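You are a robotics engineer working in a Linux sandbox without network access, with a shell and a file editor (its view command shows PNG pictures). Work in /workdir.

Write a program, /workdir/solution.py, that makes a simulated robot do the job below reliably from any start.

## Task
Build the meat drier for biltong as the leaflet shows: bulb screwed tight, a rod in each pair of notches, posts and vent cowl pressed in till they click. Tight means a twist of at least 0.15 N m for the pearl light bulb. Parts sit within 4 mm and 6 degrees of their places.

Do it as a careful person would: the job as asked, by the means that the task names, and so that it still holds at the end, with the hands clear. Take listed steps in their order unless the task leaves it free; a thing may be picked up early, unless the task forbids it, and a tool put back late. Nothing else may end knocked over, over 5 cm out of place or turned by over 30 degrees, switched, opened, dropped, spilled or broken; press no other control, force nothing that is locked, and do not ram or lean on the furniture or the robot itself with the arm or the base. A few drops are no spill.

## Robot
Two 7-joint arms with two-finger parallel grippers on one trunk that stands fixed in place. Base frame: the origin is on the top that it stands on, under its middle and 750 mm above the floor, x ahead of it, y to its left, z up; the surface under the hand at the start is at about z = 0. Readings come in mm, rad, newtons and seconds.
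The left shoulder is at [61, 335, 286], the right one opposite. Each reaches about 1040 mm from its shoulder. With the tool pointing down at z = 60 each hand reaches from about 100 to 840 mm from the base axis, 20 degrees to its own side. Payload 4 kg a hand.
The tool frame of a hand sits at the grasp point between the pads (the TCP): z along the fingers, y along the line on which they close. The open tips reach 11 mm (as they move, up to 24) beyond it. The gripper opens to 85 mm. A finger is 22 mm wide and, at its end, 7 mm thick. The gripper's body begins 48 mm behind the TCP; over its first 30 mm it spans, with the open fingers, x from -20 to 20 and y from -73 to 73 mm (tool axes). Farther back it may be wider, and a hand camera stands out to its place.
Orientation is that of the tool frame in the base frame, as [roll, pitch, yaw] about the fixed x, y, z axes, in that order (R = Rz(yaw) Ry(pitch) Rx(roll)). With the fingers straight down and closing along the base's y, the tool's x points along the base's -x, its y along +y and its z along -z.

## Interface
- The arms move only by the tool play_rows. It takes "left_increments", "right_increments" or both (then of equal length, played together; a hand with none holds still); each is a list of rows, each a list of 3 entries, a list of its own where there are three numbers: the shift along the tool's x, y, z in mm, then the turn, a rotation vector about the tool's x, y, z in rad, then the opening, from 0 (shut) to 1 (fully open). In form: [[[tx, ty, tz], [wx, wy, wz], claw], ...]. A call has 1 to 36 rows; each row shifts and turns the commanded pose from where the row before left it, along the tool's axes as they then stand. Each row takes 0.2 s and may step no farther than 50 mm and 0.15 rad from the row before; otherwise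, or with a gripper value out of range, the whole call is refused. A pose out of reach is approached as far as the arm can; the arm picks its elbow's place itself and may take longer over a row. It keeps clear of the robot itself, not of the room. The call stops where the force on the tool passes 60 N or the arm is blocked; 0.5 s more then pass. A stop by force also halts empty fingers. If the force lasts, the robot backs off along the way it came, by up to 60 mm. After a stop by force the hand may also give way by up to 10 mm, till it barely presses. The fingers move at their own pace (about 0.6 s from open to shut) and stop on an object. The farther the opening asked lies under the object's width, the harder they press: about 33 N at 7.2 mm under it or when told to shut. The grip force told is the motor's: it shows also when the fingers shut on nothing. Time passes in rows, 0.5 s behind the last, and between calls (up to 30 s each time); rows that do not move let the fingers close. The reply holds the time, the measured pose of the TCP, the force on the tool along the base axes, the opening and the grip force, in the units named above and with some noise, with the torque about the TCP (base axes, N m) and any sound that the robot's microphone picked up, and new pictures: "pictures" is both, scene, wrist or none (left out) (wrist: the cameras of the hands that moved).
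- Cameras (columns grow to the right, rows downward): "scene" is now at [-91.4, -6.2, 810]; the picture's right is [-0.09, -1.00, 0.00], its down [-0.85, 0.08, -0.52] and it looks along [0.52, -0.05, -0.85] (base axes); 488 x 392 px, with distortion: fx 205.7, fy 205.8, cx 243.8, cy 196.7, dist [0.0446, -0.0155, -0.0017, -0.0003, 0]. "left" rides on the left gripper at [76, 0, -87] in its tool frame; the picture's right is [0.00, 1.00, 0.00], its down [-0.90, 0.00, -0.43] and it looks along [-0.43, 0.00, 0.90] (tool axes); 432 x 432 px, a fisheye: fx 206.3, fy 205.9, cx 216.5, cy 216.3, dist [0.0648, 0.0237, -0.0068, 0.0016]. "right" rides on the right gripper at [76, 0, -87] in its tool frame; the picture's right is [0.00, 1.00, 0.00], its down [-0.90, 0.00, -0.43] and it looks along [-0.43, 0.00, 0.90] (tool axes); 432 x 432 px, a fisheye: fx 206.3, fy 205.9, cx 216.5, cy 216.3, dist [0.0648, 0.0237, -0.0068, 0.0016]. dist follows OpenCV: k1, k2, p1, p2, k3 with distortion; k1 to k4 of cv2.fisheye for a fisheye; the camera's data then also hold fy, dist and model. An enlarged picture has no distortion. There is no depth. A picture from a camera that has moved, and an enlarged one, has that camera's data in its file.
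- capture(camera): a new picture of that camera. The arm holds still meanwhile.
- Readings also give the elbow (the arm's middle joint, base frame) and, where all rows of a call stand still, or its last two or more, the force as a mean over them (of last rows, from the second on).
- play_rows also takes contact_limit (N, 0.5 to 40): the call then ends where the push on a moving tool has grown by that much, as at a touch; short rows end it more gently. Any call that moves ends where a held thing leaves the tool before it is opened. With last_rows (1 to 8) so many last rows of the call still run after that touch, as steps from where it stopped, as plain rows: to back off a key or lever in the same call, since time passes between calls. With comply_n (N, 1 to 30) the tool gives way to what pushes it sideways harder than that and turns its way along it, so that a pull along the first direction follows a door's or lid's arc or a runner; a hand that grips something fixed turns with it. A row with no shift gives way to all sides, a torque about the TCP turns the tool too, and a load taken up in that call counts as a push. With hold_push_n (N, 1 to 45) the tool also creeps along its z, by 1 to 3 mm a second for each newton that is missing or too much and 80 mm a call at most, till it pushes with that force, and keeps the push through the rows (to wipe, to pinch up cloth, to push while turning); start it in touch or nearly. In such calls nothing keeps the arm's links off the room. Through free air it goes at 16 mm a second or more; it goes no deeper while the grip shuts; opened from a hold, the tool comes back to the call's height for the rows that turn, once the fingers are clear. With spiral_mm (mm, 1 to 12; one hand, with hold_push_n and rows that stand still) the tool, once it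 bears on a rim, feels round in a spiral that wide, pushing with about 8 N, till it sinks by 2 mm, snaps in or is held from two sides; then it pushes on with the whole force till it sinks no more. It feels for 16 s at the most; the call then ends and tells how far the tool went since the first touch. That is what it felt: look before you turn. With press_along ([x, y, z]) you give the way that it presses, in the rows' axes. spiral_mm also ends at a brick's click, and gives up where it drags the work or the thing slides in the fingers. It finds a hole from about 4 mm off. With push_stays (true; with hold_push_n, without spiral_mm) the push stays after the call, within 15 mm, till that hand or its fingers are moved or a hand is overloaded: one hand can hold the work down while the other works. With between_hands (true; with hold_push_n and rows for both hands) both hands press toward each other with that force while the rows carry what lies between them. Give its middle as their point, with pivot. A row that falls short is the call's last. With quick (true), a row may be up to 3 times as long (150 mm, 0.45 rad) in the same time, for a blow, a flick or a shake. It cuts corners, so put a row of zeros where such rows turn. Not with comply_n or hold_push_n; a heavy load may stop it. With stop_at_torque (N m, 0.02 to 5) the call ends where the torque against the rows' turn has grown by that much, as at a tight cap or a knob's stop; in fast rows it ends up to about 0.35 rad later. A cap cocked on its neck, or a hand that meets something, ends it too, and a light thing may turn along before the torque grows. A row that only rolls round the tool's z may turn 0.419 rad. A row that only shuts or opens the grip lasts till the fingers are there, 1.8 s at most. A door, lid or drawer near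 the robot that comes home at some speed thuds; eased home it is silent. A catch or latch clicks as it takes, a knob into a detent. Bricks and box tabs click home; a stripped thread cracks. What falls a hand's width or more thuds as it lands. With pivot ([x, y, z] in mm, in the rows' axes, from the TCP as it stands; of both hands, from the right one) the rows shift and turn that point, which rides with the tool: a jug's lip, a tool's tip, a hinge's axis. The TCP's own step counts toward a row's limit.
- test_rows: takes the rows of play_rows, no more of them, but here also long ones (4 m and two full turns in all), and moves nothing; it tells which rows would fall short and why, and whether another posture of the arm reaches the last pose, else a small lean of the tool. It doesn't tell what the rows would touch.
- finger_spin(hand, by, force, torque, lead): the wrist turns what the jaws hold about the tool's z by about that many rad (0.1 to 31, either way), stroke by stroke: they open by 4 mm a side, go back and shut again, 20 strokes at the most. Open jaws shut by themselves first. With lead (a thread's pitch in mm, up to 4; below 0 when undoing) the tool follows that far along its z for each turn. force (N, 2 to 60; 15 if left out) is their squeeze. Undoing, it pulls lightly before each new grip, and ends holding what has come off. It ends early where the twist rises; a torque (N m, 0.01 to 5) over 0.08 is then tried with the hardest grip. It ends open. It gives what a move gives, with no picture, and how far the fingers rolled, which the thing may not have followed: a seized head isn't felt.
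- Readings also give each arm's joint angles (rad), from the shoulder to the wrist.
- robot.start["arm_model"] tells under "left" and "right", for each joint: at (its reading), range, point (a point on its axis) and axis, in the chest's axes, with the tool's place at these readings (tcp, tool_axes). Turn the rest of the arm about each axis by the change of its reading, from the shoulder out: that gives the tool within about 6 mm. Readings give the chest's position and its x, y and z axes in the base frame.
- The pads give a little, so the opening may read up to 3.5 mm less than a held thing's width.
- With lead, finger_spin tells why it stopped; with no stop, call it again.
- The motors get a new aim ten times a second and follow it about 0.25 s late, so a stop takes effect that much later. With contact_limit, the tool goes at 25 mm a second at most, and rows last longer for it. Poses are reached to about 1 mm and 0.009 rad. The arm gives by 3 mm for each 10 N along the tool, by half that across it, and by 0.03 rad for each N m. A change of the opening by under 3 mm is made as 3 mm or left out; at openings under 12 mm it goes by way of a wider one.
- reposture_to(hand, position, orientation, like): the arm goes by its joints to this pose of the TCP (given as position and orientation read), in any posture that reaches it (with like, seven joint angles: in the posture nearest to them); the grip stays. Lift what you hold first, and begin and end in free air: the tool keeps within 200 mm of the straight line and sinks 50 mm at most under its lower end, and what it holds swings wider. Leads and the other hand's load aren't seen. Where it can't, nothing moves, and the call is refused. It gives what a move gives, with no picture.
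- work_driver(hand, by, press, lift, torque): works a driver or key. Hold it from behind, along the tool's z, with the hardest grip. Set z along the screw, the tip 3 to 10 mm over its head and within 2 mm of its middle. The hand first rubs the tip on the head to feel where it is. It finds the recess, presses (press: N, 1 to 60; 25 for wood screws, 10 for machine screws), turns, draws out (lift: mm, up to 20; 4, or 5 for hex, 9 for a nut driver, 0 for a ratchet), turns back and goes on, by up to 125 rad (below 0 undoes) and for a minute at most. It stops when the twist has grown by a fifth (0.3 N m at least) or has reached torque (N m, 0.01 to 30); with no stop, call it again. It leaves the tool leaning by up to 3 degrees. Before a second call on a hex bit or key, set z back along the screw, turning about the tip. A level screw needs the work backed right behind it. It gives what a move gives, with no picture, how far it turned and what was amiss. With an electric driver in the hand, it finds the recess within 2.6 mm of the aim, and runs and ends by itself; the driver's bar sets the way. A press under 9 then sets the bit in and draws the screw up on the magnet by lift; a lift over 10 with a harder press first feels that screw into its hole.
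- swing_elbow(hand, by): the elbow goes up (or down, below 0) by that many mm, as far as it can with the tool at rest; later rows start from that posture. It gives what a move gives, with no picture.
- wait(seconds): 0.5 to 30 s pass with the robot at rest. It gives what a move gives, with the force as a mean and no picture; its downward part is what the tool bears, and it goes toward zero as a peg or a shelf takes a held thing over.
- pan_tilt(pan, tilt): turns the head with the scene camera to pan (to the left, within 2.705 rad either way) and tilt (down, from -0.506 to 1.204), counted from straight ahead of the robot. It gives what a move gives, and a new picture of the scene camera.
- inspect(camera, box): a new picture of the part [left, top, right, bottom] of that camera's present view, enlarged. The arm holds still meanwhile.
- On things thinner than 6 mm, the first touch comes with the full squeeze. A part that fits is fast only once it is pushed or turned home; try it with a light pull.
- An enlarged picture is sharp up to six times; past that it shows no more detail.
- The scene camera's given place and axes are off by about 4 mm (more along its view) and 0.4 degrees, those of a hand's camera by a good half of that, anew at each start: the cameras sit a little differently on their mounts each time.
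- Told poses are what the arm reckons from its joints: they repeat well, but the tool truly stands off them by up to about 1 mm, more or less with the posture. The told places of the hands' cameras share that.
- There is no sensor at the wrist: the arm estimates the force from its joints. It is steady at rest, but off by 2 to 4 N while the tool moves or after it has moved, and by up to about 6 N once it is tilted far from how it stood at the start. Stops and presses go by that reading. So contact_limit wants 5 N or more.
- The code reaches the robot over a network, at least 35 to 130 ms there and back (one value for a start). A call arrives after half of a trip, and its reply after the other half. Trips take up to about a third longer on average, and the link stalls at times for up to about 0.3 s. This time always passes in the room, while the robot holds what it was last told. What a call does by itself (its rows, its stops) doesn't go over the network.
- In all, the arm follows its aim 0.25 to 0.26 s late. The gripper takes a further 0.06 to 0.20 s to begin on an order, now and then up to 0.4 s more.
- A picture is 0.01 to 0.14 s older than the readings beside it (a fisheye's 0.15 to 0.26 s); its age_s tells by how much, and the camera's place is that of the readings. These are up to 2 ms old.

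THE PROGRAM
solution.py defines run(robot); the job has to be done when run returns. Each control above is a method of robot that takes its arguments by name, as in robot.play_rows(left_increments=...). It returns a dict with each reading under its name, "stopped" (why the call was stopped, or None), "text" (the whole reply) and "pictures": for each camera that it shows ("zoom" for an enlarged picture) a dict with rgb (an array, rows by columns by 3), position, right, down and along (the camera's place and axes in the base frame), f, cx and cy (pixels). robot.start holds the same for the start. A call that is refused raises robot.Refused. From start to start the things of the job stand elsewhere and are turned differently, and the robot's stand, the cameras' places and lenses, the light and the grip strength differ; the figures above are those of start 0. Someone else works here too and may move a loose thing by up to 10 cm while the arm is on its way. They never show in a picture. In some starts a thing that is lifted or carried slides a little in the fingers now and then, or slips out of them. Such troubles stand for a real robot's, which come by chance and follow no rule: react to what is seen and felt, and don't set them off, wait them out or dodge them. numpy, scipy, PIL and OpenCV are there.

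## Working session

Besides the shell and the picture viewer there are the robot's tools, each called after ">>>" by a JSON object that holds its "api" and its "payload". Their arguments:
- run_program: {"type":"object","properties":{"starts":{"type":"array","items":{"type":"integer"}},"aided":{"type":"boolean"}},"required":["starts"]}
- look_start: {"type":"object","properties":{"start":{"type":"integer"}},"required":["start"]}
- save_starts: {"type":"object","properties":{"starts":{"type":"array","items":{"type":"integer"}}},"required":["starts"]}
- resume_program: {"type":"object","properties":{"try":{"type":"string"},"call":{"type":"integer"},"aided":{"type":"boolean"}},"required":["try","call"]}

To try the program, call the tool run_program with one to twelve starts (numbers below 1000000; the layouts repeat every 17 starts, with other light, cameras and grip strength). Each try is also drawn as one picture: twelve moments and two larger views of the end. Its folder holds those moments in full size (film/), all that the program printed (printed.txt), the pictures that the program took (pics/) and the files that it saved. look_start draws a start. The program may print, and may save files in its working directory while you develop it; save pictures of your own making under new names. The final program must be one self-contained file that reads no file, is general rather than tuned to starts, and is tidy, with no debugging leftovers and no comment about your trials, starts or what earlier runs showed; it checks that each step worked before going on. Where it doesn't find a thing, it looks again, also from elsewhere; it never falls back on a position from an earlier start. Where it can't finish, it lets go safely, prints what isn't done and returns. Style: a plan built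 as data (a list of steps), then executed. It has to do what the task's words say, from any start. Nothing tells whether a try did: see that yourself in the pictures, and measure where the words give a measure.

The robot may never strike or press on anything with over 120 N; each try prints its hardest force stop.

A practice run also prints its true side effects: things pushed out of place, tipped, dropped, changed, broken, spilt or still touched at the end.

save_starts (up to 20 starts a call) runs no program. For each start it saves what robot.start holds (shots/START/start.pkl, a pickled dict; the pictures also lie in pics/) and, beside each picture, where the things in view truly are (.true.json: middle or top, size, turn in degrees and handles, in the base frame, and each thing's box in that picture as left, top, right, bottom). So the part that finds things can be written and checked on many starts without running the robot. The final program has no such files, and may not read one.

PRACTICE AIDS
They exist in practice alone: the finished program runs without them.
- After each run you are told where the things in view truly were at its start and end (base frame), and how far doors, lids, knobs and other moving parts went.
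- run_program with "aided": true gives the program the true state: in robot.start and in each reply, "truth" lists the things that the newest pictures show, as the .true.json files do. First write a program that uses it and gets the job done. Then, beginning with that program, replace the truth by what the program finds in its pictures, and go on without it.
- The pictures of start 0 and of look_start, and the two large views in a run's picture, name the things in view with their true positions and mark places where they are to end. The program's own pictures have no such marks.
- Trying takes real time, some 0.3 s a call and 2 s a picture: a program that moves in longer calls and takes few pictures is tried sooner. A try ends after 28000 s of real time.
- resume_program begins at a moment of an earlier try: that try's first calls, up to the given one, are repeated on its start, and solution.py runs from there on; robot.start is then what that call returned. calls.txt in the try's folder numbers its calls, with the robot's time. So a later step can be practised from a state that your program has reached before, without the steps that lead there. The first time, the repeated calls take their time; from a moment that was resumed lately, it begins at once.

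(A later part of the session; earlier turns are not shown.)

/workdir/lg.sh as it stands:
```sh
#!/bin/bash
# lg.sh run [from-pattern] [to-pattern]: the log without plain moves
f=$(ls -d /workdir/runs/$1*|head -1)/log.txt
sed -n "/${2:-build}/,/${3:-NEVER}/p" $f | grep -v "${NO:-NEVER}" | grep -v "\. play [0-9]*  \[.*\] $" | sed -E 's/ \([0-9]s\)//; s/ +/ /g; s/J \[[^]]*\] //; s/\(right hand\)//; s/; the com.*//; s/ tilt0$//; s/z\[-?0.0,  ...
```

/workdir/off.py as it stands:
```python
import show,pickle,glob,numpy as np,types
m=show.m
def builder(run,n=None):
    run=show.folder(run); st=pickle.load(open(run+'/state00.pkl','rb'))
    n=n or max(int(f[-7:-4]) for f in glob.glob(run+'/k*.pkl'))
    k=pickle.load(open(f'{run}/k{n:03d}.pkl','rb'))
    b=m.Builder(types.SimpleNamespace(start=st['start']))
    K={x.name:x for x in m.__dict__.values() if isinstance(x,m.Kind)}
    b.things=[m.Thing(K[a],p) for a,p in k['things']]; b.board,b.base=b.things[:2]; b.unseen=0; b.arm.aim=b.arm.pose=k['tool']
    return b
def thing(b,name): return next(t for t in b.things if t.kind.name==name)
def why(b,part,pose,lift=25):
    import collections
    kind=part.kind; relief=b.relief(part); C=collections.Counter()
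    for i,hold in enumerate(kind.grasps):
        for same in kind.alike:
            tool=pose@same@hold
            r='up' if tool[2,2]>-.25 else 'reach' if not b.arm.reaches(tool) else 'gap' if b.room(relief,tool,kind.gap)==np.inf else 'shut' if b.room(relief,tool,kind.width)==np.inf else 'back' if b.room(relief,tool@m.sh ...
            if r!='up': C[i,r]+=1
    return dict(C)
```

>>> {"api": "run_program", "payload": {"starts": [163,401,418,403,404,405,406,410,411,412,413,427], "aided": true}}

```text
start 163: the program ran to its end; ended at 1467 s after 884 calls; force stops 0; side effects: none; picture: runs/066_start163/film.png
truly, at the start (base frame, mm): bulb guard middle [569.0, -293.0, 59.0], turned -34.0 degrees; end panel middle [285.0, 19.0, 111.0], turned 135.0 degrees; clear side pane middle [203.0, 101.0, 111.0], turned 135.0 degrees; end panel middle [246.0, 58.0, 111.0], turned 135.0 degrees; clear side pane middle [161.0, 143.0, 111.0], turned 135.0 degrees; hanging rod middle [527.0, -52.0, 28.0], turned 135.0 degrees; hanging rod middle [557.0, -22.0, 28.0], turned 135.0 degrees; hanging rod middle [587.0, 7.0, 28.0], turned 135.0 degrees; drier lid middle [732.0, -272.0, 29.0], turned 135.0 degrees; pearl light bulb middle [732.0, -487.0, 24.0], turned 83.0 degrees; corner post middle [410.0, 156.0, 121.0], turned 135.0 degrees; corner post middle [370.0, 195.0, 121.0], turned 135.0 degrees; corner post middle [331.0, 235.0, 121.0], turned 135.0 degrees; corner post middle [291.0, 274.0, 121.0], turned 135.0 degrees; vent cowl middle [636.0, -372.0, 28.0], turned -19.0 degrees; meat drier leaflet middle [454.0, -465.0, 133.0], turned 131.0 degrees
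truly, at the end (base frame, mm): bulb guard middle [440.0, -142.0, 87.0], turned -33.0 degrees; end panel middle [377.0, -76.0, 139.0], turned 135.0 degrees; clear side pane middle [397.0, -183.0, 139.0], turned -136.0 degrees; end panel middle [502.0, -205.0, 139.0], turned 135.0 degrees; clear side pane middle [481.0, -99.0, 139.0], turned -136.0 degrees; hanging rod middle [463.0, -119.0, 218.0], turned 134.0 degrees; hanging rod middle [440.0, -141.0, 218.0], turned 134.0 degrees; hanging rod middle [417.0, -162.0, 218.0], turned 134.0 degrees; drier lid middle [438.0, -141.0, 248.0], turned 134.0 degrees; pearl light bulb middle [439.0, -141.0, 83.0], turned -75.0 degrees; corner post middle [545.0, -164.0, 131.0], turned 134.0 degrees; corner post middle [459.0, -248.0, 131.0], turned 134.0 degrees; corner post middle [419.0, -35.0, 131.0], turned 135.0 degrees; corner post middle [333.0, -119.0, 131.0], turned 135.0 degrees; vent cowl middle [438.0, -141.0, 270.0], turned -12.0 degrees; meat drier leaflet middle [454.0, -465.0, 133.0], turned 131.0 degrees
real 1876s cpu 244s calls 884 pics 451 mem 293

start 401: the program ran to its end; ended at 1410 s after 855 calls; force stops 0; side effects: none; picture: runs/066_start401/film.png
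truly, at the start (base frame, mm): bulb guard middle [569.0, -293.0, 59.0], turned -34.0 degrees; end panel middle [285.0, 19.0, 111.0], turned 135.0 degrees; clear side pane middle [203.0, 101.0, 111.0], turned 135.0 degrees; end panel middle [246.0, 58.0, 111.0], turned 135.0 degrees; clear side pane middle [161.0, 143.0, 111.0], turned 135.0 degrees; hanging rod middle [527.0, -52.0, 28.0], turned 135.0 degrees; hanging rod middle [557.0, -22.0, 28.0], turned 135.0 degrees; hanging rod middle [587.0, 7.0, 28.0], turned 135.0 degrees; drier lid middle [732.0, -272.0, 29.0], turned 135.0 degrees; pearl light bulb middle [732.0, -487.0, 24.0], turned 83.0 degrees; corner post middle [410.0, 156.0, 121.0], turned 135.0 degrees; corner post middle [370.0, 195.0, 121.0], turned 135.0 degrees; corner post middle [331.0, 235.0, 121.0], turned 135.0 degrees; corner post middle [291.0, 274.0, 121.0], turned 135.0 degrees; vent cowl middle [636.0, -372.0, 28.0], turned -19.0 degrees; meat drier leaflet middle [454.0, -465.0, 133.0], turned 131.0 degrees
truly, at the end (base frame, mm): bulb guard middle [439.0, -140.0, 87.0], turned -36.0 degrees; end panel middle [377.0, -74.0, 139.0], turned 133.0 degrees; clear side pane middle [395.0, -180.0, 139.0], turned -137.0 degrees; end panel middle [501.0, -205.0, 139.0], turned 133.0 degrees; clear side pane middle [482.0, -98.0, 139.0], turned -137.0 degrees; hanging rod middle [462.0, -117.0, 218.0], turned 133.0 degrees; hanging rod middle [440.0, -139.0, 218.0], turned 133.0 degrees; hanging rod middle [417.0, -161.0, 218.0], turned 133.0 degrees; drier lid middle [439.0, -140.0, 248.0], turned 133.0 degrees; pearl light bulb middle [439.0, -140.0, 83.0], turned 46.0 degrees; corner post middle [544.0, -165.0, 131.0], turned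 133.0 degrees; corner post middle [457.0, -247.0, 131.0], turned 133.0 degrees; corner post middle [421.0, -34.0, 131.0], turned 133.0 degrees; corner post middle [333.0, -116.0, 131.0], turned 134.0 degrees; vent cowl middle [439.0, -140.0, 270.0], turned -19.0 degrees; drier base middle [439.0, -140.0, 40.0], turned 133.0 degrees
real 1911s cpu 244s calls 855 pics 423 mem 295

start 418: the program ran to its end; ended at 1368 s after 845 calls; force stops 0; side effects: none; picture: runs/066_start418/film.png
truly, at the start (base frame, mm): bulb guard middle [569.0, -293.0, 59.0], turned -34.0 degrees; end panel middle [285.0, 19.0, 111.0], turned 135.0 degrees; clear side pane middle [203.0, 101.0, 111.0], turned 135.0 degrees; end panel middle [246.0, 58.0, 111.0], turned 135.0 degrees; clear side pane middle [161.0, 143.0, 111.0], turned 135.0 degrees; hanging rod middle [527.0, -52.0, 28.0], turned 135.0 degrees; hanging rod middle [557.0, -22.0, 28.0], turned 135.0 degrees; hanging rod middle [587.0, 7.0, 28.0], turned 135.0 degrees; drier lid middle [732.0, -272.0, 29.0], turned 135.0 degrees; pearl light bulb middle [732.0, -487.0, 24.0], turned 83.0 degrees; corner post middle [410.0, 156.0, 121.0], turned 135.0 degrees; corner post middle [370.0, 195.0, 121.0], turned 135.0 degrees; corner post middle [331.0, 235.0, 121.0], turned 135.0 degrees; corner post middle [291.0, 274.0, 121.0], turned 135.0 degrees; vent cowl middle [636.0, -372.0, 28.0], turned -19.0 degrees; meat drier leaflet middle [454.0, -465.0, 133.0], turned 131.0 degrees
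truly, at the end (base frame, mm): bulb guard middle [439.0, -141.0, 87.0], turned -32.0 degrees; end panel middle [378.0, -75.0, 139.0], turned 133.0 degrees; clear side pane middle [394.0, -181.0, 139.0], turned -137.0 degrees; end panel middle [500.0, -206.0, 139.0], turned 133.0 degrees; clear side pane middle [483.0, -100.0, 139.0], turned -137.0 degrees; hanging rod middle [462.0, -119.0, 218.0], turned 133.0 degrees; hanging rod middle [440.0, -140.0, 218.0], turned 133.0 degrees; hanging rod middle [415.0, -162.0, 218.0], turned 133.0 degrees; drier lid middle [438.0, -141.0, 248.0], turned 133.0 degrees; pearl light bulb middle [438.0, -141.0, 83.0], turned -87.0 degrees; corner post middle [544.0, -166.0, 131.0], turned 133.0 degrees; corner post middle [456.0, -248.0, 131.0], turned 133.0 degrees; corner post middle [421.0, -34.0, 131.0], turned 133.0 degrees; corner post middle [333.0, -116.0, 131.0], turned 133.0 degrees; vent cowl middle [438.0, -141.0, 270.0], turned -22.0 degrees; drier base middle [438.0, -141.0, 40.0], turned 133.0 degrees
real 1834s cpu 232s calls 844 pics 423 mem 294

start 403: the program ran to its end; ended at 1376 s after 866 calls; force stops 0; side effects: none; picture: runs/066_start403/film.png
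truly, at the start (base frame, mm): bulb guard middle [598.0, -371.0, 59.0], turned 135.0 degrees; end panel middle [285.0, 19.0, 111.0], turned 135.0 degrees; clear side pane middle [203.0, 101.0, 111.0], turned 135.0 degrees; end panel middle [246.0, 58.0, 111.0], turned 135.0 degrees; clear side pane middle [161.0, 143.0, 111.0], turned 135.0 degrees; hanging rod middle [527.0, -52.0, 28.0], turned 135.0 degrees; hanging rod middle [557.0, -22.0, 28.0], turned 135.0 degrees; hanging rod middle [587.0, 7.0, 28.0], turned 135.0 degrees; drier lid middle [708.0, -261.0, 29.0], turned -59.0 degrees; pearl light bulb middle [298.0, -224.0, 19.0], turned 126.0 degrees; corner post middle [410.0, 156.0, 121.0], turned 135.0 degrees; corner post middle [370.0, 195.0, 121.0], turned 135.0 degrees; corner post middle [331.0, 235.0, 121.0], turned 135.0 degrees; corner post middle [291.0, 274.0, 121.0], turned 135.0 degrees; vent cowl middle [668.0, -442.0, 28.0], turned 135.0 degrees; meat drier leaflet middle [469.0, -476.0, 133.0], turned 137.0 degrees
truly, at the end (base frame, mm): bulb guard middle [439.0, -140.0, 87.0], turned 133.0 degrees; end panel middle [377.0, -75.0, 139.0], turned 134.0 degrees; clear side pane middle [395.0, -182.0, 139.0], turned -136.0 degrees; end panel middle [501.0, -205.0, 139.0], turned 134.0 degrees; clear side pane middle [482.0, -100.0, 139.0], turned -136.0 degrees; hanging rod middle [461.0, -118.0, 218.0], turned 133.0 degrees; hanging rod middle [439.0, -139.0, 218.0], turned 134.0 degrees; hanging rod middle [416.0, -162.0, 218.0], turned 133.0 degrees; drier lid middle [439.0, -141.0, 248.0], turned -46.0 degrees; pearl light bulb middle [438.0, -141.0, 83.0], turned -92.0 degrees; corner post middle [544.0, -164.0, 131.0], turned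 134.0 degrees; corner post middle [457.0, -247.0, 131.0], turned 134.0 degrees; corner post middle [419.0, -34.0, 131.0], turned 134.0 degrees; corner post middle [333.0, -117.0, 131.0], turned 133.0 degrees; vent cowl middle [439.0, -141.0, 270.0], turned 137.0 degrees; drier base middle [438.0, -141.0, 40.0], turned 134.0 degrees
lay rod 1 in its notches: the rod slipped out of the fingers
lay rod 1 in its notches: the fingers did not close on the rod
real 1851s cpu 223s calls 866 pics 432 mem 292

start 404: the program ran to its end; ended at 1367 s after 831 calls; force stops 0; side effects: none; picture: runs/066_start404/film.png
truly, at the start (base frame, mm): bulb guard middle [613.0, -406.0, 59.0], turned 142.0 degrees; end panel middle [285.0, 19.0, 111.0], turned 135.0 degrees; clear side pane middle [203.0, 101.0, 111.0], turned 135.0 degrees; end panel middle [246.0, 58.0, 111.0], turned 135.0 degrees; clear side pane middle [161.0, 143.0, 111.0], turned 135.0 degrees; hanging rod middle [527.0, -52.0, 28.0], turned 135.0 degrees; hanging rod middle [557.0, -22.0, 28.0], turned 135.0 degrees; hanging rod middle [587.0, 7.0, 28.0], turned 135.0 degrees; drier lid middle [704.0, -259.0, 29.0], turned -28.0 degrees; pearl light bulb middle [527.0, -314.0, 47.0], turned 135.0 degrees; corner post middle [410.0, 156.0, 121.0], turned 135.0 degrees; corner post middle [370.0, 195.0, 121.0], turned 135.0 degrees; corner post middle [331.0, 235.0, 121.0], turned 135.0 degrees; corner post middle [291.0, 274.0, 121.0], turned 135.0 degrees; vent cowl middle [767.0, -463.0, 16.0], turned -57.0 degrees; meat drier leaflet middle [430.0, -464.0, 133.0], turned 127.0 degrees
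truly, at the end (base frame, mm): bulb guard middle [439.0, -141.0, 87.0], turned 143.0 degrees; end panel middle [375.0, -76.0, 139.0], turned 135.0 degrees; clear side pane middle [396.0, -184.0, 139.0], turned 45.0 degrees; end panel middle [503.0, -204.0, 139.0], turned 135.0 degrees; clear side pane middle [481.0, -99.0, 139.0], turned 45.0 degrees; hanging rod middle [462.0, -118.0, 218.0], turned 135.0 degrees; hanging rod middle [439.0, -139.0, 218.0], turned 135.0 degrees; hanging rod middle [417.0, -162.0, 218.0], turned 135.0 degrees; drier lid middle [439.0, -140.0, 248.0], turned -45.0 degrees; pearl light bulb middle [439.0, -141.0, 83.0], turned 133.0 degrees; corner post middle [545.0, -162.0, 131.0], turned 135.0 degrees; corner post middle [460.0, -247.0, 131.0], turned 135.0 degrees; corner post middle [417.0, -35.0, 131.0], turned 135.0 degrees; corner post middle [333.0, -120.0, 131.0], turned 135.0 degrees; vent cowl middle [439.0, -140.0, 270.0], turned -56.0 degrees; drier base middle [439.0, -141.0, 40.0], turned 135.0 degrees
real 1830s cpu 228s calls 831 pics 428 mem 294

start 405: the program ran to its end; ended at 1396 s after 854 calls; force stops 0; side effects: none; picture: runs/066_start405/film.png
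truly, at the start (base frame, mm): bulb guard middle [617.0, -364.0, 59.0], turned -180.0 degrees; end panel middle [285.0, 19.0, 111.0], turned 135.0 degrees; clear side pane middle [203.0, 101.0, 111.0], turned 135.0 degrees; end panel middle [246.0, 58.0, 111.0], turned 135.0 degrees; clear side pane middle [161.0, 143.0, 111.0], turned 135.0 degrees; hanging rod middle [527.0, -52.0, 28.0], turned 135.0 degrees; hanging rod middle [557.0, -22.0, 28.0], turned 135.0 degrees; hanging rod middle [587.0, 7.0, 28.0], turned 135.0 degrees; drier lid middle [787.0, -261.0, 29.0], turned -139.0 degrees; pearl light bulb middle [568.0, -251.0, 31.0], turned 37.0 degrees; corner post middle [410.0, 156.0, 121.0], turned 135.0 degrees; corner post middle [370.0, 195.0, 121.0], turned 135.0 degrees; corner post middle [331.0, 235.0, 121.0], turned 135.0 degrees; corner post middle [291.0, 274.0, 121.0], turned 135.0 degrees; vent cowl middle [714.0, -476.0, 28.0], turned 114.0 degrees; meat drier leaflet middle [425.0, -458.0, 133.0], turned 138.0 degrees
truly, at the end (base frame, mm): bulb guard middle [439.0, -141.0, 87.0], turned -180.0 degrees; end panel middle [376.0, -76.0, 139.0], turned 135.0 degrees; clear side pane middle [396.0, -182.0, 139.0], turned -135.0 degrees; end panel middle [503.0, -204.0, 139.0], turned 135.0 degrees; clear side pane middle [482.0, -98.0, 139.0], turned -135.0 degrees; hanging rod middle [462.0, -117.0, 218.0], turned 135.0 degrees; hanging rod middle [440.0, -139.0, 218.0], turned 135.0 degrees; hanging rod middle [417.0, -162.0, 218.0], turned 135.0 degrees; drier lid middle [439.0, -141.0, 248.0], turned 135.0 degrees; pearl light bulb middle [439.0, -141.0, 83.0], turned -116.0 degrees; corner post middle [545.0, -162.0, 131.0],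 turned 135.0 degrees; corner post middle [460.0, -247.0, 131.0], turned 135.0 degrees; corner post middle [418.0, -35.0, 131.0], turned 135.0 degrees; corner post middle [333.0, -119.0, 131.0], turned 135.0 degrees; vent cowl middle [439.0, -141.0, 270.0], turned 109.0 degrees; meat drier leaflet middle [425.0, -458.0, 133.0], turned 138.0 degrees
press in post 4: the post has slid in the fingers
real 1851s cpu 239s calls 854 pics 425 mem 292

start 406: the program ran to its end; ended at 1445 s after 905 calls; force stops 0; side effects: none; picture: runs/066_start406/film.png
truly, at the start (base frame, mm): bulb guard middle [587.0, -359.0, 59.0], turned 55.0 degrees; end panel middle [285.0, 19.0, 111.0], turned 135.0 degrees; clear side pane middle [203.0, 101.0, 111.0], turned 135.0 degrees; end panel middle [246.0, 58.0, 111.0], turned 135.0 degrees; clear side pane middle [161.0, 143.0, 111.0], turned 135.0 degrees; hanging rod middle [527.0, -52.0, 28.0], turned 135.0 degrees; hanging rod middle [557.0, -22.0, 28.0], turned 135.0 degrees; hanging rod middle [587.0, 7.0, 28.0], turned 135.0 degrees; drier lid middle [757.0, -226.0, 29.0], turned -36.0 degrees; pearl light bulb middle [654.0, -438.0, 31.0], turned -154.0 degrees; corner post middle [410.0, 156.0, 121.0], turned 135.0 degrees; corner post middle [370.0, 195.0, 121.0], turned 135.0 degrees; corner post middle [331.0, 235.0, 121.0], turned 135.0 degrees; corner post middle [291.0, 274.0, 121.0], turned 135.0 degrees; vent cowl middle [752.0, -473.0, 22.0], turned 139.0 degrees; meat drier leaflet middle [418.0, -460.0, 133.0], turned 131.0 degrees
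truly, at the end (base frame, mm): bulb guard middle [439.0, -141.0, 87.0], turned 55.0 degrees; end panel middle [501.0, -205.0, 139.0], turned 135.0 degrees; clear side pane middle [482.0, -99.0, 139.0], turned -135.0 degrees; end panel middle [374.0, -77.0, 139.0], turned 135.0 degrees; clear side pane middle [396.0, -183.0, 139.0], turned -135.0 degrees; hanging rod middle [417.0, -165.0, 218.0], turned 135.0 degrees; hanging rod middle [437.0, -141.0, 218.0], turned 135.0 degrees; hanging rod middle [460.0, -119.0, 218.0], turned 135.0 degrees; drier lid middle [439.0, -141.0, 248.0], turned -45.0 degrees; pearl light bulb middle [439.0, -141.0, 83.0], turned -106.0 degrees; corner post middle [333.0, -119.0, 131.0], turned 135.0 degrees; corner post middle [418.0, -35.0, 131.0], turned 135.0 degrees; corner post middle [460.0, -247.0, 131.0], turned 135.0 degrees; corner post middle [545.0, -162.0, 131.0], turned 135.0 degrees; vent cowl middle [439.0, -141.0, 270.0], turned 65.0 degrees; drier base middle [439.0, -141.0, 40.0], turned 135.0 degrees
real 1878s cpu 246s calls 905 pics 454 mem 296

start 410: the program ran to its end; ended at 1369 s after 888 calls; force stops 0; side effects: none; picture: runs/066_start410/film.png
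truly, at the start (base frame, mm): bulb guard middle [598.0, -371.0, 59.0], turned 135.0 degrees; end panel middle [285.0, 19.0, 111.0], turned 135.0 degrees; clear side pane middle [203.0, 101.0, 111.0], turned 135.0 degrees; end panel middle [246.0, 58.0, 111.0], turned 135.0 degrees; clear side pane middle [161.0, 143.0, 111.0], turned 135.0 degrees; hanging rod middle [527.0, -52.0, 28.0], turned 135.0 degrees; hanging rod middle [557.0, -22.0, 28.0], turned 135.0 degrees; hanging rod middle [587.0, 7.0, 28.0], turned 135.0 degrees; drier lid middle [741.0, -201.0, 29.0], turned 122.0 degrees; pearl light bulb middle [541.0, -279.0, 32.0], turned -64.0 degrees; corner post middle [410.0, 156.0, 121.0], turned 135.0 degrees; corner post middle [370.0, 195.0, 121.0], turned 135.0 degrees; corner post middle [331.0, 235.0, 121.0], turned 135.0 degrees; corner post middle [291.0, 274.0, 121.0], turned 135.0 degrees; vent cowl middle [687.0, -403.0, 28.0], turned -109.0 degrees; meat drier leaflet middle [457.0, -479.0, 133.0], turned 132.0 degrees
truly, at the end (base frame, mm): bulb guard middle [440.0, -140.0, 87.0], turned 133.0 degrees; end panel middle [500.0, -207.0, 139.0], turned 133.0 degrees; clear side pane middle [483.0, -100.0, 139.0], turned -137.0 degrees; end panel middle [377.0, -75.0, 139.0], turned 133.0 degrees; clear side pane middle [395.0, -180.0, 139.0], turned -137.0 degrees; hanging rod middle [416.0, -162.0, 218.0], turned 133.0 degrees; hanging rod middle [438.0, -141.0, 218.0], turned 133.0 degrees; hanging rod middle [462.0, -119.0, 218.0], turned 133.0 degrees; drier lid middle [439.0, -139.0, 248.0], turned 133.0 degrees; pearl light bulb middle [439.0, -140.0, 83.0], turned -46.0 degrees; corner post middle [334.0, -115.0, 131.0],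 turned 133.0 degrees; corner post middle [422.0, -33.0, 131.0], turned 133.0 degrees; corner post middle [456.0, -247.0, 131.0], turned 133.0 degrees; corner post middle [544.0, -165.0, 131.0], turned 133.0 degrees; vent cowl middle [439.0, -139.0, 270.0], turned -107.0 degrees; meat drier leaflet middle [457.0, -479.0, 133.0], turned 132.0 degrees
real 1912s cpu 242s calls 888 pics 458 mem 294

start 411: the program ran to its end; ended at 1410 s after 819 calls; force stops 0; side effects: none; picture: runs/066_start411/film.png
truly, at the start (base frame, mm): bulb guard middle [659.0, -379.0, 59.0], turned -135.0 degrees; end panel middle [285.0, 19.0, 111.0], turned 135.0 degrees; clear side pane middle [203.0, 101.0, 111.0], turned 135.0 degrees; end panel middle [246.0, 58.0, 111.0], turned 135.0 degrees; clear side pane middle [161.0, 143.0, 111.0], turned 135.0 degrees; hanging rod middle [527.0, -52.0, 28.0], turned 135.0 degrees; hanging rod middle [557.0, -22.0, 28.0], turned 135.0 degrees; hanging rod middle [587.0, 7.0, 28.0], turned 135.0 degrees; drier lid middle [780.0, -245.0, 29.0], turned -57.0 degrees; pearl light bulb middle [305.0, -260.0, 19.0], turned -146.0 degrees; corner post middle [410.0, 156.0, 121.0], turned 135.0 degrees; corner post middle [370.0, 195.0, 121.0], turned 135.0 degrees; corner post middle [331.0, 235.0, 121.0], turned 135.0 degrees; corner post middle [291.0, 274.0, 121.0], turned 135.0 degrees; vent cowl middle [698.0, -464.0, 28.0], turned 55.0 degrees; meat drier leaflet middle [471.0, -463.0, 133.0], turned 135.0 degrees
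truly, at the end (base frame, mm): bulb guard middle [439.0, -141.0, 87.0], turned -136.0 degrees; end panel middle [375.0, -76.0, 139.0], turned 135.0 degrees; clear side pane middle [396.0, -183.0, 139.0], turned -135.0 degrees; end panel middle [502.0, -204.0, 139.0], turned 135.0 degrees; clear side pane middle [481.0, -99.0, 139.0], turned -135.0 degrees; hanging rod middle [462.0, -118.0, 218.0], turned 135.0 degrees; hanging rod middle [439.0, -139.0, 218.0], turned 135.0 degrees; hanging rod middle [417.0, -162.0, 218.0], turned 135.0 degrees; drier lid middle [439.0, -141.0, 248.0], turned -45.0 degrees; pearl light bulb middle [438.0, -141.0, 83.0], turned -107.0 degrees; corner post middle [544.0, -163.0, 131.0], turned 135.0 degrees; corner post middle [459.0, -247.0, 131.0], turned 134.0 degrees; corner post middle [418.0, -35.0, 131.0], turned 135.0 degrees; corner post middle [332.0, -119.0, 131.0], turned 134.0 degrees; vent cowl middle [439.0, -141.0, 270.0], turned 56.0 degrees; drier base middle [438.0, -141.0, 40.0], turned 135.0 degrees
real 1837s cpu 229s calls 819 pics 416 mem 294

start 412: the program ran to its end; ended at 1471 s after 877 calls; force stops 0; side effects: none; picture: runs/066_start412/film.png
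truly, at the start (base frame, mm): bulb guard middle [598.0, -371.0, 59.0], turned 135.0 degrees; end panel middle [285.0, 19.0, 111.0], turned 135.0 degrees; clear side pane middle [203.0, 101.0, 111.0], turned 135.0 degrees; end panel middle [246.0, 58.0, 111.0], turned 135.0 degrees; clear side pane middle [161.0, 143.0, 111.0], turned 135.0 degrees; hanging rod middle [527.0, -52.0, 28.0], turned 135.0 degrees; hanging rod middle [557.0, -22.0, 28.0], turned 135.0 degrees; hanging rod middle [587.0, 7.0, 28.0], turned 135.0 degrees; drier lid middle [760.0, -268.0, 29.0], turned 46.0 degrees; pearl light bulb middle [584.0, -267.0, 31.0], turned -110.0 degrees; corner post middle [410.0, 156.0, 121.0], turned 135.0 degrees; corner post middle [370.0, 195.0, 121.0], turned 135.0 degrees; corner post middle [331.0, 235.0, 121.0], turned 135.0 degrees; corner post middle [291.0, 274.0, 121.0], turned 135.0 degrees; vent cowl middle [737.0, -488.0, 22.0], turned -69.0 degrees; meat drier leaflet middle [439.0, -461.0, 133.0], turned 132.0 degrees
truly, at the end (base frame, mm): bulb guard middle [439.0, -140.0, 87.0], turned 131.0 degrees; end panel middle [376.0, -76.0, 139.0], turned 134.0 degrees; clear side pane middle [396.0, -183.0, 139.0], turned -136.0 degrees; end panel middle [502.0, -204.0, 139.0], turned 134.0 degrees; clear side pane middle [482.0, -99.0, 139.0], turned -135.0 degrees; hanging rod middle [462.0, -118.0, 218.0], turned 134.0 degrees; hanging rod middle [440.0, -140.0, 218.0], turned 134.0 degrees; hanging rod middle [418.0, -163.0, 218.0], turned 134.0 degrees; drier lid middle [439.0, -141.0, 248.0], turned 135.0 degrees; pearl light bulb middle [438.0, -141.0, 83.0], turned -77.0 degrees; corner post middle [544.0, -163.0, 131.0], turned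 134.0 degrees; corner post middle [459.0, -247.0, 131.0], turned 134.0 degrees; corner post middle [418.0, -35.0, 131.0], turned 134.0 degrees; corner post middle [332.0, -119.0, 131.0], turned 135.0 degrees; vent cowl middle [439.0, -141.0, 270.0], turned -134.0 degrees; drier base middle [438.0, -141.0, 40.0], turned 134.0 degrees
real 1907s cpu 263s calls 877 pics 441 mem 295

start 413: the program ran to its end; ended at 1539 s after 924 calls; force stops 0; side effects: none; picture: runs/066_start413/film.png
truly, at the start (base frame, mm): bulb guard middle [608.0, -405.0, 59.0], turned 45.0 degrees; end panel middle [285.0, 19.0, 111.0], turned 135.0 degrees; clear side pane middle [203.0, 101.0, 111.0], turned 135.0 degrees; end panel middle [246.0, 58.0, 111.0], turned 135.0 degrees; clear side pane middle [161.0, 143.0, 111.0], turned 135.0 degrees; hanging rod middle [527.0, -52.0, 28.0], turned 135.0 degrees; hanging rod middle [557.0, -22.0, 28.0], turned 135.0 degrees; hanging rod middle [587.0, 7.0, 28.0], turned 135.0 degrees; drier lid middle [732.0, -272.0, 29.0], turned 135.0 degrees; pearl light bulb middle [569.0, -352.0, 31.0], turned -94.0 degrees; corner post middle [410.0, 156.0, 121.0], turned 135.0 degrees; corner post middle [370.0, 195.0, 121.0], turned 135.0 degrees; corner post middle [331.0, 235.0, 121.0], turned 135.0 degrees; corner post middle [291.0, 274.0, 121.0], turned 135.0 degrees; vent cowl middle [740.0, -483.0, 22.0], turned -52.0 degrees; meat drier leaflet middle [436.0, -474.0, 133.0], turned 140.0 degrees
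truly, at the end (base frame, mm): bulb guard middle [439.0, -140.0, 87.0], turned 47.0 degrees; end panel middle [376.0, -77.0, 139.0], turned 135.0 degrees; clear side pane middle [395.0, -183.0, 139.0], turned 45.0 degrees; end panel middle [502.0, -203.0, 139.0], turned 135.0 degrees; clear side pane middle [481.0, -98.0, 139.0], turned 45.0 degrees; hanging rod middle [461.0, -117.0, 218.0], turned 135.0 degrees; hanging rod middle [440.0, -140.0, 218.0], turned 135.0 degrees; hanging rod middle [417.0, -162.0, 218.0], turned 135.0 degrees; drier lid middle [439.0, -140.0, 248.0], turned 135.0 degrees; pearl light bulb middle [438.0, -141.0, 83.0], turned -17.0 degrees; corner post middle [544.0, -162.0, 131.0], turned 135.0 degrees; corner post middle [460.0, -247.0, 131.0], turned 135.0 degrees; corner post middle [417.0, -35.0, 131.0], turned 135.0 degrees; corner post middle [332.0, -120.0, 131.0], turned 135.0 degrees; vent cowl middle [439.0, -140.0, 270.0], turned -108.0 degrees; drier base middle [438.0, -141.0, 40.0], turned 135.0 degrees
real 1952s cpu 255s calls 924 pics 462 mem 293

start 427: the program ran to its end; ended at 1350 s after 816 calls; force stops 0; side effects: none; picture: runs/066_start427/film.png
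truly, at the start (base frame, mm): bulb guard middle [598.0, -371.0, 59.0], turned 135.0 degrees; end panel middle [285.0, 19.0, 111.0], turned 135.0 degrees; clear side pane middle [203.0, 101.0, 111.0], turned 135.0 degrees; end panel middle [246.0, 58.0, 111.0], turned 135.0 degrees; clear side pane middle [161.0, 143.0, 111.0], turned 135.0 degrees; hanging rod middle [527.0, -52.0, 28.0], turned 135.0 degrees; hanging rod middle [557.0, -22.0, 28.0], turned 135.0 degrees; hanging rod middle [587.0, 7.0, 28.0], turned 135.0 degrees; drier lid middle [741.0, -201.0, 29.0], turned 122.0 degrees; pearl light bulb middle [541.0, -279.0, 32.0], turned -64.0 degrees; corner post middle [410.0, 156.0, 121.0], turned 135.0 degrees; corner post middle [370.0, 195.0, 121.0], turned 135.0 degrees; corner post middle [331.0, 235.0, 121.0], turned 135.0 degrees; corner post middle [291.0, 274.0, 121.0], turned 135.0 degrees; vent cowl middle [687.0, -403.0, 28.0], turned -109.0 degrees; meat drier leaflet middle [457.0, -479.0, 133.0], turned 132.0 degrees
truly, at the end (base frame, mm): bulb guard middle [439.0, -141.0, 87.0], turned 136.0 degrees; end panel middle [501.0, -205.0, 139.0], turned 135.0 degrees; clear side pane middle [481.0, -99.0, 139.0], turned -135.0 degrees; end panel middle [375.0, -78.0, 139.0], turned 135.0 degrees; clear side pane middle [397.0, -184.0, 139.0], turned -135.0 degrees; hanging rod middle [416.0, -165.0, 218.0], turned 135.0 degrees; hanging rod middle [438.0, -143.0, 218.0], turned 135.0 degrees; hanging rod middle [461.0, -119.0, 218.0], turned 135.0 degrees; drier lid middle [439.0, -142.0, 248.0], turned 135.0 degrees; pearl light bulb middle [439.0, -141.0, 83.0], turned -46.0 degrees; corner post middle [333.0, -120.0, 131.0], turned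 135.0 degrees; corner post middle [418.0, -35.0, 131.0], turned 135.0 degrees; corner post middle [460.0, -247.0, 131.0], turned 135.0 degrees; corner post middle [545.0, -163.0, 131.0], turned 135.0 degrees; vent cowl middle [439.0, -142.0, 270.0], turned -115.0 degrees; drier base middle [439.0, -141.0, 40.0], turned 135.0 degrees
real 1851s cpu 220s calls 816 pics 416 mem 294
```

```bash
cd /workdir; python3 rep.py 066 220; for r in 066_start401 066_start418 066_start410 060_start153 066_start404; do echo $r; grep -E "fit #[0-9]+ (BASE|FRAME) |====|fing" runs/$r/log.txt | sed -E 's/ +/ /g' | awk '/====/{printf "| %s ", $6} /fing /{printf "%s ", substr($0, index($0,"rolled"), 0)} /fit/{for(i=1;i<=NF;i++) if ($i ~ /^h-?[0-9]/) printf "%s ", $i} END{print ""}' | cut -c1-260; done; grep "\. fing" runs/066_start401/log.txt | sed -E 's/ +/ /g' | cut -c1-600
```

```text
066_start163 done 15 0:aside,slid,repick | 8:slid,slid,E[0,0,8],touch,slid,E[0,1,5],again
066_start401 done 15 0:aside,slid,repick | 4:slid | 7:slid
066_start403 done 15 3:again | 5:reach | 10:"the rod slipped out of the fingers",repick,"the fingers did not close on the rod",repick
066_start404 done 15 8:slid,E[1,0,-8] | 14:aside,repick
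066_start405 done 15 0:seek | 5:slid,"the post has slid in the fingers",repick | 6:slid | 8:E[0,1,4],E[-1,1,4]
066_start406 done 15 1:MOVED leaflet | 2:slid | 4:touch,slid | 8:E[0,0,5],E[0,0,4] | 10:reach | 14:seek,aside,repick
066_start410 done 15 6:slid | 7:slid,E[0,1,4] | 9:E[0,4,-1],E[0,4,1],E[0,3,0],E[-1,3,1]
066_start411 done 15 5:reach
066_start412 done 15 0:seek,slid | 14:seek,aside,repick
066_start413 done 15 0:aside,repick | 2:again | 9:slid,slid,E[0,1,-12],E[0,1,-14],slid | 14:seek,aside,repick
066_start418 done 15 0:aside,slid,repick | 5:reach | 9:slid,E[0,1,7]
066_start427 done 15 5:E[0,1,5]
066_start401
h-0.0 h13.6 h-0.9 | 0 h-0.2 h-0.0  h-1.8 | 1 h-1.9 h-1.9 | 2 h-1.9 h-1.8 | 3 h-1.9 h-1.8 | 4 h-1.8 h-1.8 h-1.8 | 5 h-1.8 h-1.8 | 6 h-1.8 h-1.8 | 7 h-1.9 h-1.9 | 8 h-1.8 h-1.9 | 9 h-1.9 h-1.8 | 10 h-1.9 h-1.8 | 11 h-1.8 h-1.8 | 12 h-1.7 h-1.8 | 13 | 14 
066_start418
h-0.0 h-167.6 h-148.5 | 0 h0.0 h0.1  h-2.1 | 1 h-2.2 h-2.2 | 2 h-2.3 h-2.1 | 3 h-2.1 h-2.1 | 4 h-2.1 h-2.1 | 5 h-2.2 h-2.2 | 6 h-2.2 h-2.1 | 7 h-2.1 h-2.2 | 8 h-2.1 h-2.2 | 9 h-2.2 h-2.1 | 10 h-2.1 h-2.2 | 11 h-2.1 h-2.2 | 12 h-2.2 h-2.2 | 13 | 14 
066_start410
h-179.9 h-167.0 h-194.8 | 0 h-179.8 h-180.0  h-182.1 | 1 h-182.1 h-182.2 | 2 h-182.0 h-182.2 | 3 h-182.0 h-182.2 | 4 h-182.1 h-182.0 | 5 h-182.1 h-182.1 | 6 h-182.0 h-182.1 | 7 h-182.0 h-182.1 | 8 h-182.1 h-182.0 | 9 h-182.1 h-182.1 | 10 h-182.1 h-182.0 | 11 h
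060_start153
h-0.0 h8.5 h-162.6 | 0 h-0.1  h-3.2 | 1 h-3.1 h-3.1 | 2 h-3.1 h-3.1 | 3 h-3.1 h-3.1 | 4 h-3.0 h-3.1 | 5 h-3.1 h-3.1 | 6 h-3.1 h-3.0 | 7 h-3.1 h-3.0 | 8 h-3.1 h-3.1 | 9 h-3.1 h-3.1 | 10 h-3.2 h-3.1 | 11 h-3.1 h-3.1 | 12 h-3.1 h-3.1 | 13 | 14 
066_start404
h-0.1 h-203.0 h11.9 | 0 h-0.1  h-0.1 | 1 h-0.1 h-0.0 | 2 h-0.1 h-0.0 | 3 h0.0 h0.1 | 4 h-0.0 h-0.1 | 5 h0.0 h0.0 | 6 h0.0 h-0.1 | 7 h-0.1 h-0.0 | 8 h-0.0 h-0.0 | 9 h-0.1 h-0.0 | 10 h0.0 h-0.0 | 11 h-0.0 h-0.0 | 12 h-0.1 h-0.1 | 13 | 14 
 148 310.4 . fing 0 {'by': 20, 'force': 15, 'torque': 0.25, 'lead': 3.6} [ 0.3 66. 102.1] w63.2 F [0, 1, 1] J [0.6, 0.5, 0.2, 1.9, -0.1, 0.7, -0.6] the twist at the wrist rose to the torque asked for fingers rolled: 12.2 strokes: 6
```

```bash
cd /workdir && NO="fit #" ./lg.sh 066_start403 "= 10 " "= 11 " | head -50
```

```text
616 > build ==================== 10 lay rod 1 in its notches real 1522s
620 < choose [3.2, 3.0, 27.0, 25.0]
620 > pick 
625 . play 2 {'cl': 20} [-30.1 -72.2 67.9] w18.0 F [-1, 3, -1] 
629 . play 4 {'cl': 10} [-29.6 -66.2 49.5] w18.0 F [-1, 3, 2] 
630 > bring 
631 . play 25 {'cl': 10} [-29.8 -66.1 63.9] w0.0 F [0, 3, -2] stopped in row 2 : the held thing left the tool
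lay rod 1 in its notches: the rod slipped out of the fingers
631 > recover 
632 . play 6 {'cl': 15} [-29. -80.9 122.1] w0.0 F [0, 3, 0] 
636 < choose [3.1, 3.0, 22.0, 25.0]
636 > pick 
640 . play 2 {'cl': 20} [-29.8 -70.4 68.9] w18.0 F [0, 2, 1] 
641 . play 4 {'cl': 10} [-30.6 -65.4 51.1] w18.0 F [0, 2, 1] 
lay rod 1 in its notches: the fingers did not close on the rod
644 > recover 
645 . play 6 {'cl': 15} [-28.8 -85.9 127.3] w18.0 F [0, 3, -1] 
649 < choose [3.1, 3.0, 22.0, 25.0]
649 > pick 
653 . play 2 {'cl': 20} [-31. -70.7 65.4] w18.0 F [0, 2, 2] 
656 . play 4 {'cl': 10} [-30.4 -66.8 47.5] w18.0 F [0, 2, 3] 
657 > bring 
658 . play 25 {'cl': 10} [-30.8 -65.3 278.7] w8.0 F [-2, 2, 0] 
660 < look_at_grip check_grip grip [-30. -0. 20.] [-0.1 0.3 -0.1] ERR[-0.3 -0.6 0.8] tilt44
661 . play 9 {'cl': 10} [-31.4 -28. 277.7] w8.0 F [1, 3, -1] 
663 < look_at_grip check_grip grip [-30.5 0.2 20.1] [-0. -0.2 -0.1] ERR[-0.8 -0.3 0.3] tilt29
664 . play 3 {'cl': 10} [-30.2 -9.7 278.3] w8.0 F [3, 2, 0] 
666 < look_at_grip check_grip grip [-30.1 0.5 20.2] [-0.1 -0.3 -0.1] ERR[-0. -0. -0.2] tilt29
667 . play 8 {'cl': 10} [-30.5 36.1 268.5] w8.0 F [0, 3, 3] 
667 > insert 
671 < look_at_grip check_grip grip [-30.4 0.3 20. ] [-0. -0.3 -0.1] ERR[-0. 0.3 0.1] tilt29
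672 . play 2 {'cl': 20} [-30.6 36. 268.7] w8.0 F [0, 3, 3] 
673 . play 9 {'cl': 7} [-30.5 35.1 244.3] w8.0 F [0, 2, 2] 
674 . play 6 {'cl': 9} [-30.8 34.6 238. ] w8.0 F [1, 3, 3] stopped in row 6 : TOUCH
674 < insert height -0.9
674 > release 
680 < standing -1.3
680 < build DONE lay rod 1 in its notches miss [ 0.6 0.2 -1.3] tilt 0.2
Done: lay rod 1 in its notches
680 > build ==================== 11 lay rod 2 in its notches real 1595s
```

```bash
cd /workdir && grep -h "MOVED" runs/0[56]*/log.txt | sed -E 's/ +/ /g' | cut -c1-110; cat dev.py | head -40; cat aside_test.py | head -30
```

```text
 210 385.4 MOVED hanging rod [ 0.4 -60.2 28. ] -> [ -8.8 -46.8 23. ]
 214 394.2 MOVED hanging rod [ -8.8 -46.8 23. ] -> [-30. -45.4 16. ]
 118 203.2 MOVED pearl light bulb [-133.2 56.4 31. ] -> [-132.5 61.4 31. ]
 230 403.0 MOVED bulb guard [-294.4 83.3 59. ] -> [-238.6 62.8 59. ]
 52 163.1 MOVED pearl light bulb [-133.2 56.4 31. ] -> [-147.4 93.2 32. ]
 53 164.5 MOVED pearl light bulb [-147.4 93.2 32. ] -> [-155.8 98.9 31. ]
 772 1303.7 MOVED meat drier leaflet [-212.4 285.5 133. ] -> [-209.6 281.3 133. ]
 902 1515.8 MOVED end panel [ 90.9 65.6 139. ] -> [ 88.8 59.3 139. ]
 902 1515.8 MOVED clear side pane [ 1.1 5.5 139. ] -> [ -2.4 3.4 139. ]
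 902 1515.8 MOVED hanging rod [ 0.4 34.5 218. ] -> [ -2.4 30.3 218. ]
 902 1515.8 MOVED hanging rod [ 0.4 65.6 218. ] -> [ -2.4 61.4 218. ]
 902 1515.8 MOVED corner post [-88.7 6.2 132. ] -> [-93.6 5.5 131. ]
 902 1515.8 MOVED corner post [ 90.2 4.1 132. ] -> [ 86. -0.1 131. ]
 902 1515.8 MOVED corner post [ 90.2 125.7 132. ] -> [ 90.9 119.4 131. ]
 929 1574.9 MOVED meat drier leaflet [-209.6 281.3 133. ] -> [-208.2 277. 133. ]
 47 106.5 MOVED bulb guard [-275.3 115.1 59. ] -> [-306.5 89.7 59. ]
 160 259.8 MOVED meat drier leaflet [-259.8 284.8 133. ] -> [-292.3 378.2 133. ]
 241 420.0 MOVED bulb guard [-294.4 83.3 59. ] -> [-241.4 120.8 59. ]
 764 1207.0 MOVED drier lid [-336.2 -74.4 29. ] -> [-282.4 -37.6 29. ]
 721 1239.9 MOVED drier lid [-331.2 -96.3 29. ] -> [-295.1 -53.2 29. ]
 86 205.3 MOVED drier base [ 0.4 65.6 40. ] -> [ 3.3 69.9 40. ]
 53 126.7 MOVED bulb guard [-306.5 132.1 59. ] -> [-377.9 87.5 59. ]
 801 1293.5 MOVED vent cowl [-413.9 106.6 28. ] -> [-375. 18.2 28. ]
 49 115.4 MOVED bulb guard [-269. 84.7 59. ] -> [-307.9 116.5 59. ]
 797 1304.2 MOVED vent cowl [-431.6 107.3 28. ] -> [-362.3 47.9 28. ]
 49 116.8 MOVED bulb guard [-275.3 115.1 59. ] -> [-295.1 96.7 59. ]
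 746 1206.5 MOVED drier lid [-275.3 -40.4 29. ] -> [-330.5 -48.9 29. ]
 714 1220.7 MOVED drier lid [-271.1 -39. 29. ] -> [-324.8 -57.4 29. ]
 141 282.2 MOVED meat drier leaflet [-211. 305.3 133. ] -> [-216. 315.9 133. ]
import sys,pickle,json,glob,os
import numpy as np, cv2
def build(files=None):
    files=files or sorted(glob.glob('/workdir/src/[a-z]_*.py'))
    return '\n\n'.join(open(f).read() for f in files)
def module():
    import types
    m=types.ModuleType('drier'); sys.modules['drier']=m
    for f in sorted(glob.glob('/workdir/src/[a-z]_*.py')): exec(compile(open(f).read(),f,'exec'),m.__dict__)
    return m
def pic(d,mount=None,hand=True):
    import drier as m
    from lib0 import Rot
    if isinstance(d,str): d=pickle.load(open(d if d.endswith('.pkl') else d+'.pkl','rb'))
    tool=d['tool'] if 'tool' in d else m.frame(d['tcp'],d['R'])
    p=m.Picture(d,np.zeros(6) if mount is None else mount,[(tool@a,h) for a,h in m.hand_boxes(d['width'])] if hand else ())
    p.tool=tool; return p
def draw(p,items,size=None,crop=None,gain=1.2):
    import drier as m
    im=np.clip(p.rgb[...,::-1]*gain,0,255).astype(np.uint8); o=np.zeros(2); k=1
    if crop is not None:
        c,r=crop; c=p.project(np.array(c,float)); r=r*p.scale(np.array(crop[0],float)); o=c-r; k=size/(2*r)
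    elif size: k=size/im.shape[1]
    if size: im=cv2.warpAffine(im,np.array([[k,0,-o[0]*k],[0,k,-o[1]*k]]),(size,size),flags=cv2.INTER_CUBIC)
    im=np.ascontiguousarray(im)
    for shape,pose in items:
        s=shape.sample(p,pose,160)
        if s is None: continue
        for q in (p.project(m.apply(pose,s[0]))-o)*k: cv2.circle(im,(int(round(q[0]*8)),int(round(q[1]*8))),7,(0,255,0),-1,cv2.LINE_AA,3)
    return im
def surveys():
    for f in sorted(glob.glob('/workdir/runs/01[67]_start*/survey.pkl')):
        D=pickle.load(open(f,'rb')); T={}
        for t in D['truth']: T.setdefault(t['name'],{})[tuple(np.round(np.array(t['centre'])/5))]=t
        yield int(f.split('start')[1].split('/')[0]),D,{k:list(v.values()) for k,v in T.items()}
import off,time,numpy as np,sys,glob,re,pickle
m=off.m; np.set_printoptions(precision=1,suppress=True)
B=m.upright((484.7,-94.9,0),135)
for run in sys.argv[1:]:
    st=pickle.load(open(off.show.folder(run)+'/state00.pkl','rb'))
    b=off.builder(run); K={x.name:x for x in m.__dict__.values() if isinstance(x,m.Kind)}
    b.things=[m.Thing(K[a],p) for a,p,_ in st['things']]; b.board,b.base=b.things[:2]
    part=off.thing(b,'bulb'); step=m.PLAN[0]; rel=b.relief(part)
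    setting=b.grasp_costs(part,b.base.pose@step.seat,part.kind.grasps,rel,step.entry)
    c=b.choose(b.grasp_costs(part,part.pose,part.kind.grasps,rel,25),setting)
    print(run,'direct',np.round(c,1),'bulb',m.apply(m.inverse(B),part.middle),(B[:3,:3].T@part.pose[:3,2]).round(2))
    if c[0]<9: continue
    t=time.time()
    b.confirm=lambda *a:True; b.nudge=lambda p:print('nudge')
    b.put_aside=lambda th,h,s,g:print('  aside',th.kind.name,m.apply(m.inverse(B),g[:3,3]),(B[:3,:3].T@g[:3,2]).round(2))
    wa=b.way_aside
    def w(th,o=None):
        r=wa(th,o); print('  way',th.kind.name,round(r[0],1)); return r
    b.way_aside=w
    b.make_room(part,setting); print('  %.0fs'%(time.time()-t))
```

```bash
cd /workdir && sed -n 210,306p src/a_core.py; sed -n 94,119p src/b_shapes.py
```

```text
# ---------------------------------------------------------------- the arm

class Arm:
    """One arm: its measured pose, the commanded one (aim), one it has just passed (behind), what replies said."""

    def __init__(self, robot, side):
        self.robot, self.side, self.said = robot, side, ''
        self.read(robot.start)
        self.aim, self.behind, self.opening = self.pose, self.pose, min(self.width, 85)
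        joints = np.array(robot.start['arm_model'][side]['point'])
        self.shoulder = robot.start['chest position'] + joints[1] @ np.array(robot.start['chest axes'])
        self.upper_arm, self.forearm = np.linalg.norm(joints[[3, 5]] - joints[[1, 3]], axis=1)
        self.hand_length = np.linalg.norm(robot.start['arm_model'][side]['tcp'] - joints[5])

    def read(self, reply):
        self.reply, self.said = reply, self.said + reply['text']
        axes = Rotation.from_euler('xyz', reply[self.side + '_orientation']).as_matrix()
        self.pose = frame(reply[self.side + '_position'], axes)
        self.width = reply[self.side + '_grip_width']

    def call(self, control, **arguments):
        """Runs a control that moves this arm by itself, and takes up the pose where it ends."""
        self.read(getattr(self.robot, control)(hand=self.side, **arguments))
        self.aim = self.pose

    def reposture(self, pose):
        """Goes to a pose in free air by the joints, and ends with the elbow up; returns whether there was a way."""
        bearing = self.bearing(self.wrist(pose))
        joints = np.radians((bearing, 20, 0, 80, 0, 85, self.split(pose)[0] - bearing + 170))
        try:
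            self.call('reposture_to', position=pose[:3, 3].tolist(), like=joints.tolist(),
                      orientation=Rotation.from_matrix(pose[:3, :3]).as_euler('xyz').tolist())
        except self.robot.Refused:
            return False
        return True

    def wrist(self, pose):
        return pose[:3, 3] - self.hand_length * pose[:3, 2]

    def bearing(self, point):
        x, y, _ = point - self.shoulder
        return np.degrees(np.arctan2(y, x))

    def split(self, pose):
        """The yaw and lean of a hand pose; the yaw lies within the one turn that the wrist can make."""
        lean = swing(-Z, pose[:3, 2])
        lowest = self.bearing(self.wrist(pose)) - 345
        return (heading(turn(-lean) @ pose) - 180 - lowest) % 360 + lowest, lean

    def elbow(self, pose):
        """Where the elbow is at a hand pose if it is kept up."""
        span = self.wrist(pose) - self.shoulder
        length = np.linalg.norm(span)
        along = min((self.upper_arm ** 2 - self.forearm ** 2 + length ** 2) / (2 * length), self.upper_arm)
        up = unit(Z - unit(span) * unit(span)[2])
        return self.shoulder + along * unit(span) + np.sqrt(self.upper_arm ** 2 - along ** 2) * up

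    def spans(self, wrists):
        distance = np.linalg.norm(wrists - self.shoulder, axis=-1)
        return (distance > 300) & (distance < self.upper_arm + self.forearm - 15)

    def ceiling(self, places, pose):
        """How high the hand can go with ease over some places, turned as in a pose."""
        way = places + self.wrist(pose) - pose[:3, 3] - self.shoulder
        spare = (self.upper_arm + self.forearm - 45) ** 2 - (way[:, :2] ** 2).sum(1)
        return np.sqrt(np.maximum(spare, 0)) - way[:, 2]

    def reaches(self, pose):
        wrist = self.wrist(pose)
        return (self.spans(wrist) and 15 < angle(wrist - self.elbow(pose), pose[:3, 2]) < 109
                and -310 < self.split(pose)[0] - self.bearing(wrist) < -20)

    def between(self, start, end, step, arc):
        """The poses on the straight way from start to end, at most a step and an arc apart."""
        (yaw0, lean0), (yaw1, lean1) = self.split(start), self.split(end)
        way = end[:3, 3] - start[:3, 3]
        count = max(np.linalg.norm(way) / step, (abs(yaw1 - yaw0) + np.linalg.norm(lean1 - lean0)) / arc, 1)
        return [hand_pose(start[:3, 3] + way * t, yaw0 + (yaw1 - yaw0) * t, lean0 + (lean1 - lean0) * t)
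                for t in spread(0, 1, 1 / count)[1:]]

    def go(self, *goals, step=35, arc=7, opening=None, rest=0, **options):
        """Moves through the goals and rests for some rows; returns why the move was stopped, if it was."""
        self.opening = self.opening if opening is None else opening
        poses = [self.aim]
        for goal in goals:
            poses += self.between(poses[-1], goal, step, arc)
        poses += [poses[-1]] * rest
        steps = [inverse(a) @ b for a, b in zip(poses, poses[1:])]
        rows = [[s[:3, 3].tolist(), np.radians(turn_of(s)).tolist(), self.opening / 85] for s in steps]
        for first in range(0, len(rows), 36):
            self.read(self.robot.play_rows(**{self.side + '_increments': rows[first:first + 36]}, **options))
            if self.reply['stopped']:
                break
        gaps, lag = [apart(pose, self.pose) for pose in poses], inverse(self.pose) @ poses[-1]
        self.behind = poses[next((index for index in range(np.argmin(gaps), 0, -1) if gaps[index] > 30), 0)]
        self.aim = nudged(self.pose, np.r_[np.clip(lag[:3, 3], -.8, .8), np.clip(turn_of(lag), -.4, .4)])
        return self.reply['stopped']
def hand_boxes(width):
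    """The hand at an opening, as boxes (pose, half sizes) in the tool frame."""
    def link(a, b, half_x, half_thick):
        (ya, za), (yb, zb) = a, b
        pose = moved(turn(X * np.degrees(np.arctan2(ya - yb, zb - za))), (0, (ya + yb) / 2, (za + zb) / 2))
        return pose, np.array([half_x, half_thick, np.hypot(ya - yb, za - zb) / 2])

    half, tip = width / 2, finger_tip(width)
    elbow = np.interp(width, (0, 40, 85), (56, 62, 63)), np.interp(width, (0, 40, 85), (-61, -73, -87))
    boxes = [(shift(0, 0, -63), np.array([20, 30, 15])), (shift(0, 0, -108), np.array([37, 42, 32])),
             (shift(76, 0, -100) @ turn(Y * -25), np.array([18, 20, 14])),
             (shift(56, 0, -153), np.array([15, 47, 14])), (shift(-43, 0, -102), np.array([12, 21, 17]))]
    for side in (1, -1):
        for a, b, half_x, half_thick in (((half + 3.6, tip), (half + 3.6, tip - 38), 11, 3.6),
                                         ((half + 6, tip - 22), (half + 26, tip - 52), 13, 6),
                                         ((half + 26, tip - 47), elbow, 13, 6),
                                         ((half + 8, tip - 40), (14, -77), 19.5, 6.5)):
            boxes.append(link((side * a[0], a[1]), (side * b[0], b[1]), half_x, half_thick))
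    return boxes


def finger_tip(width):
    """How far the finger tips reach beyond the TCP at an opening."""
    return np.sqrt(57.5 ** 2 - (width / 2 - 5.7) ** 2) - 33
```

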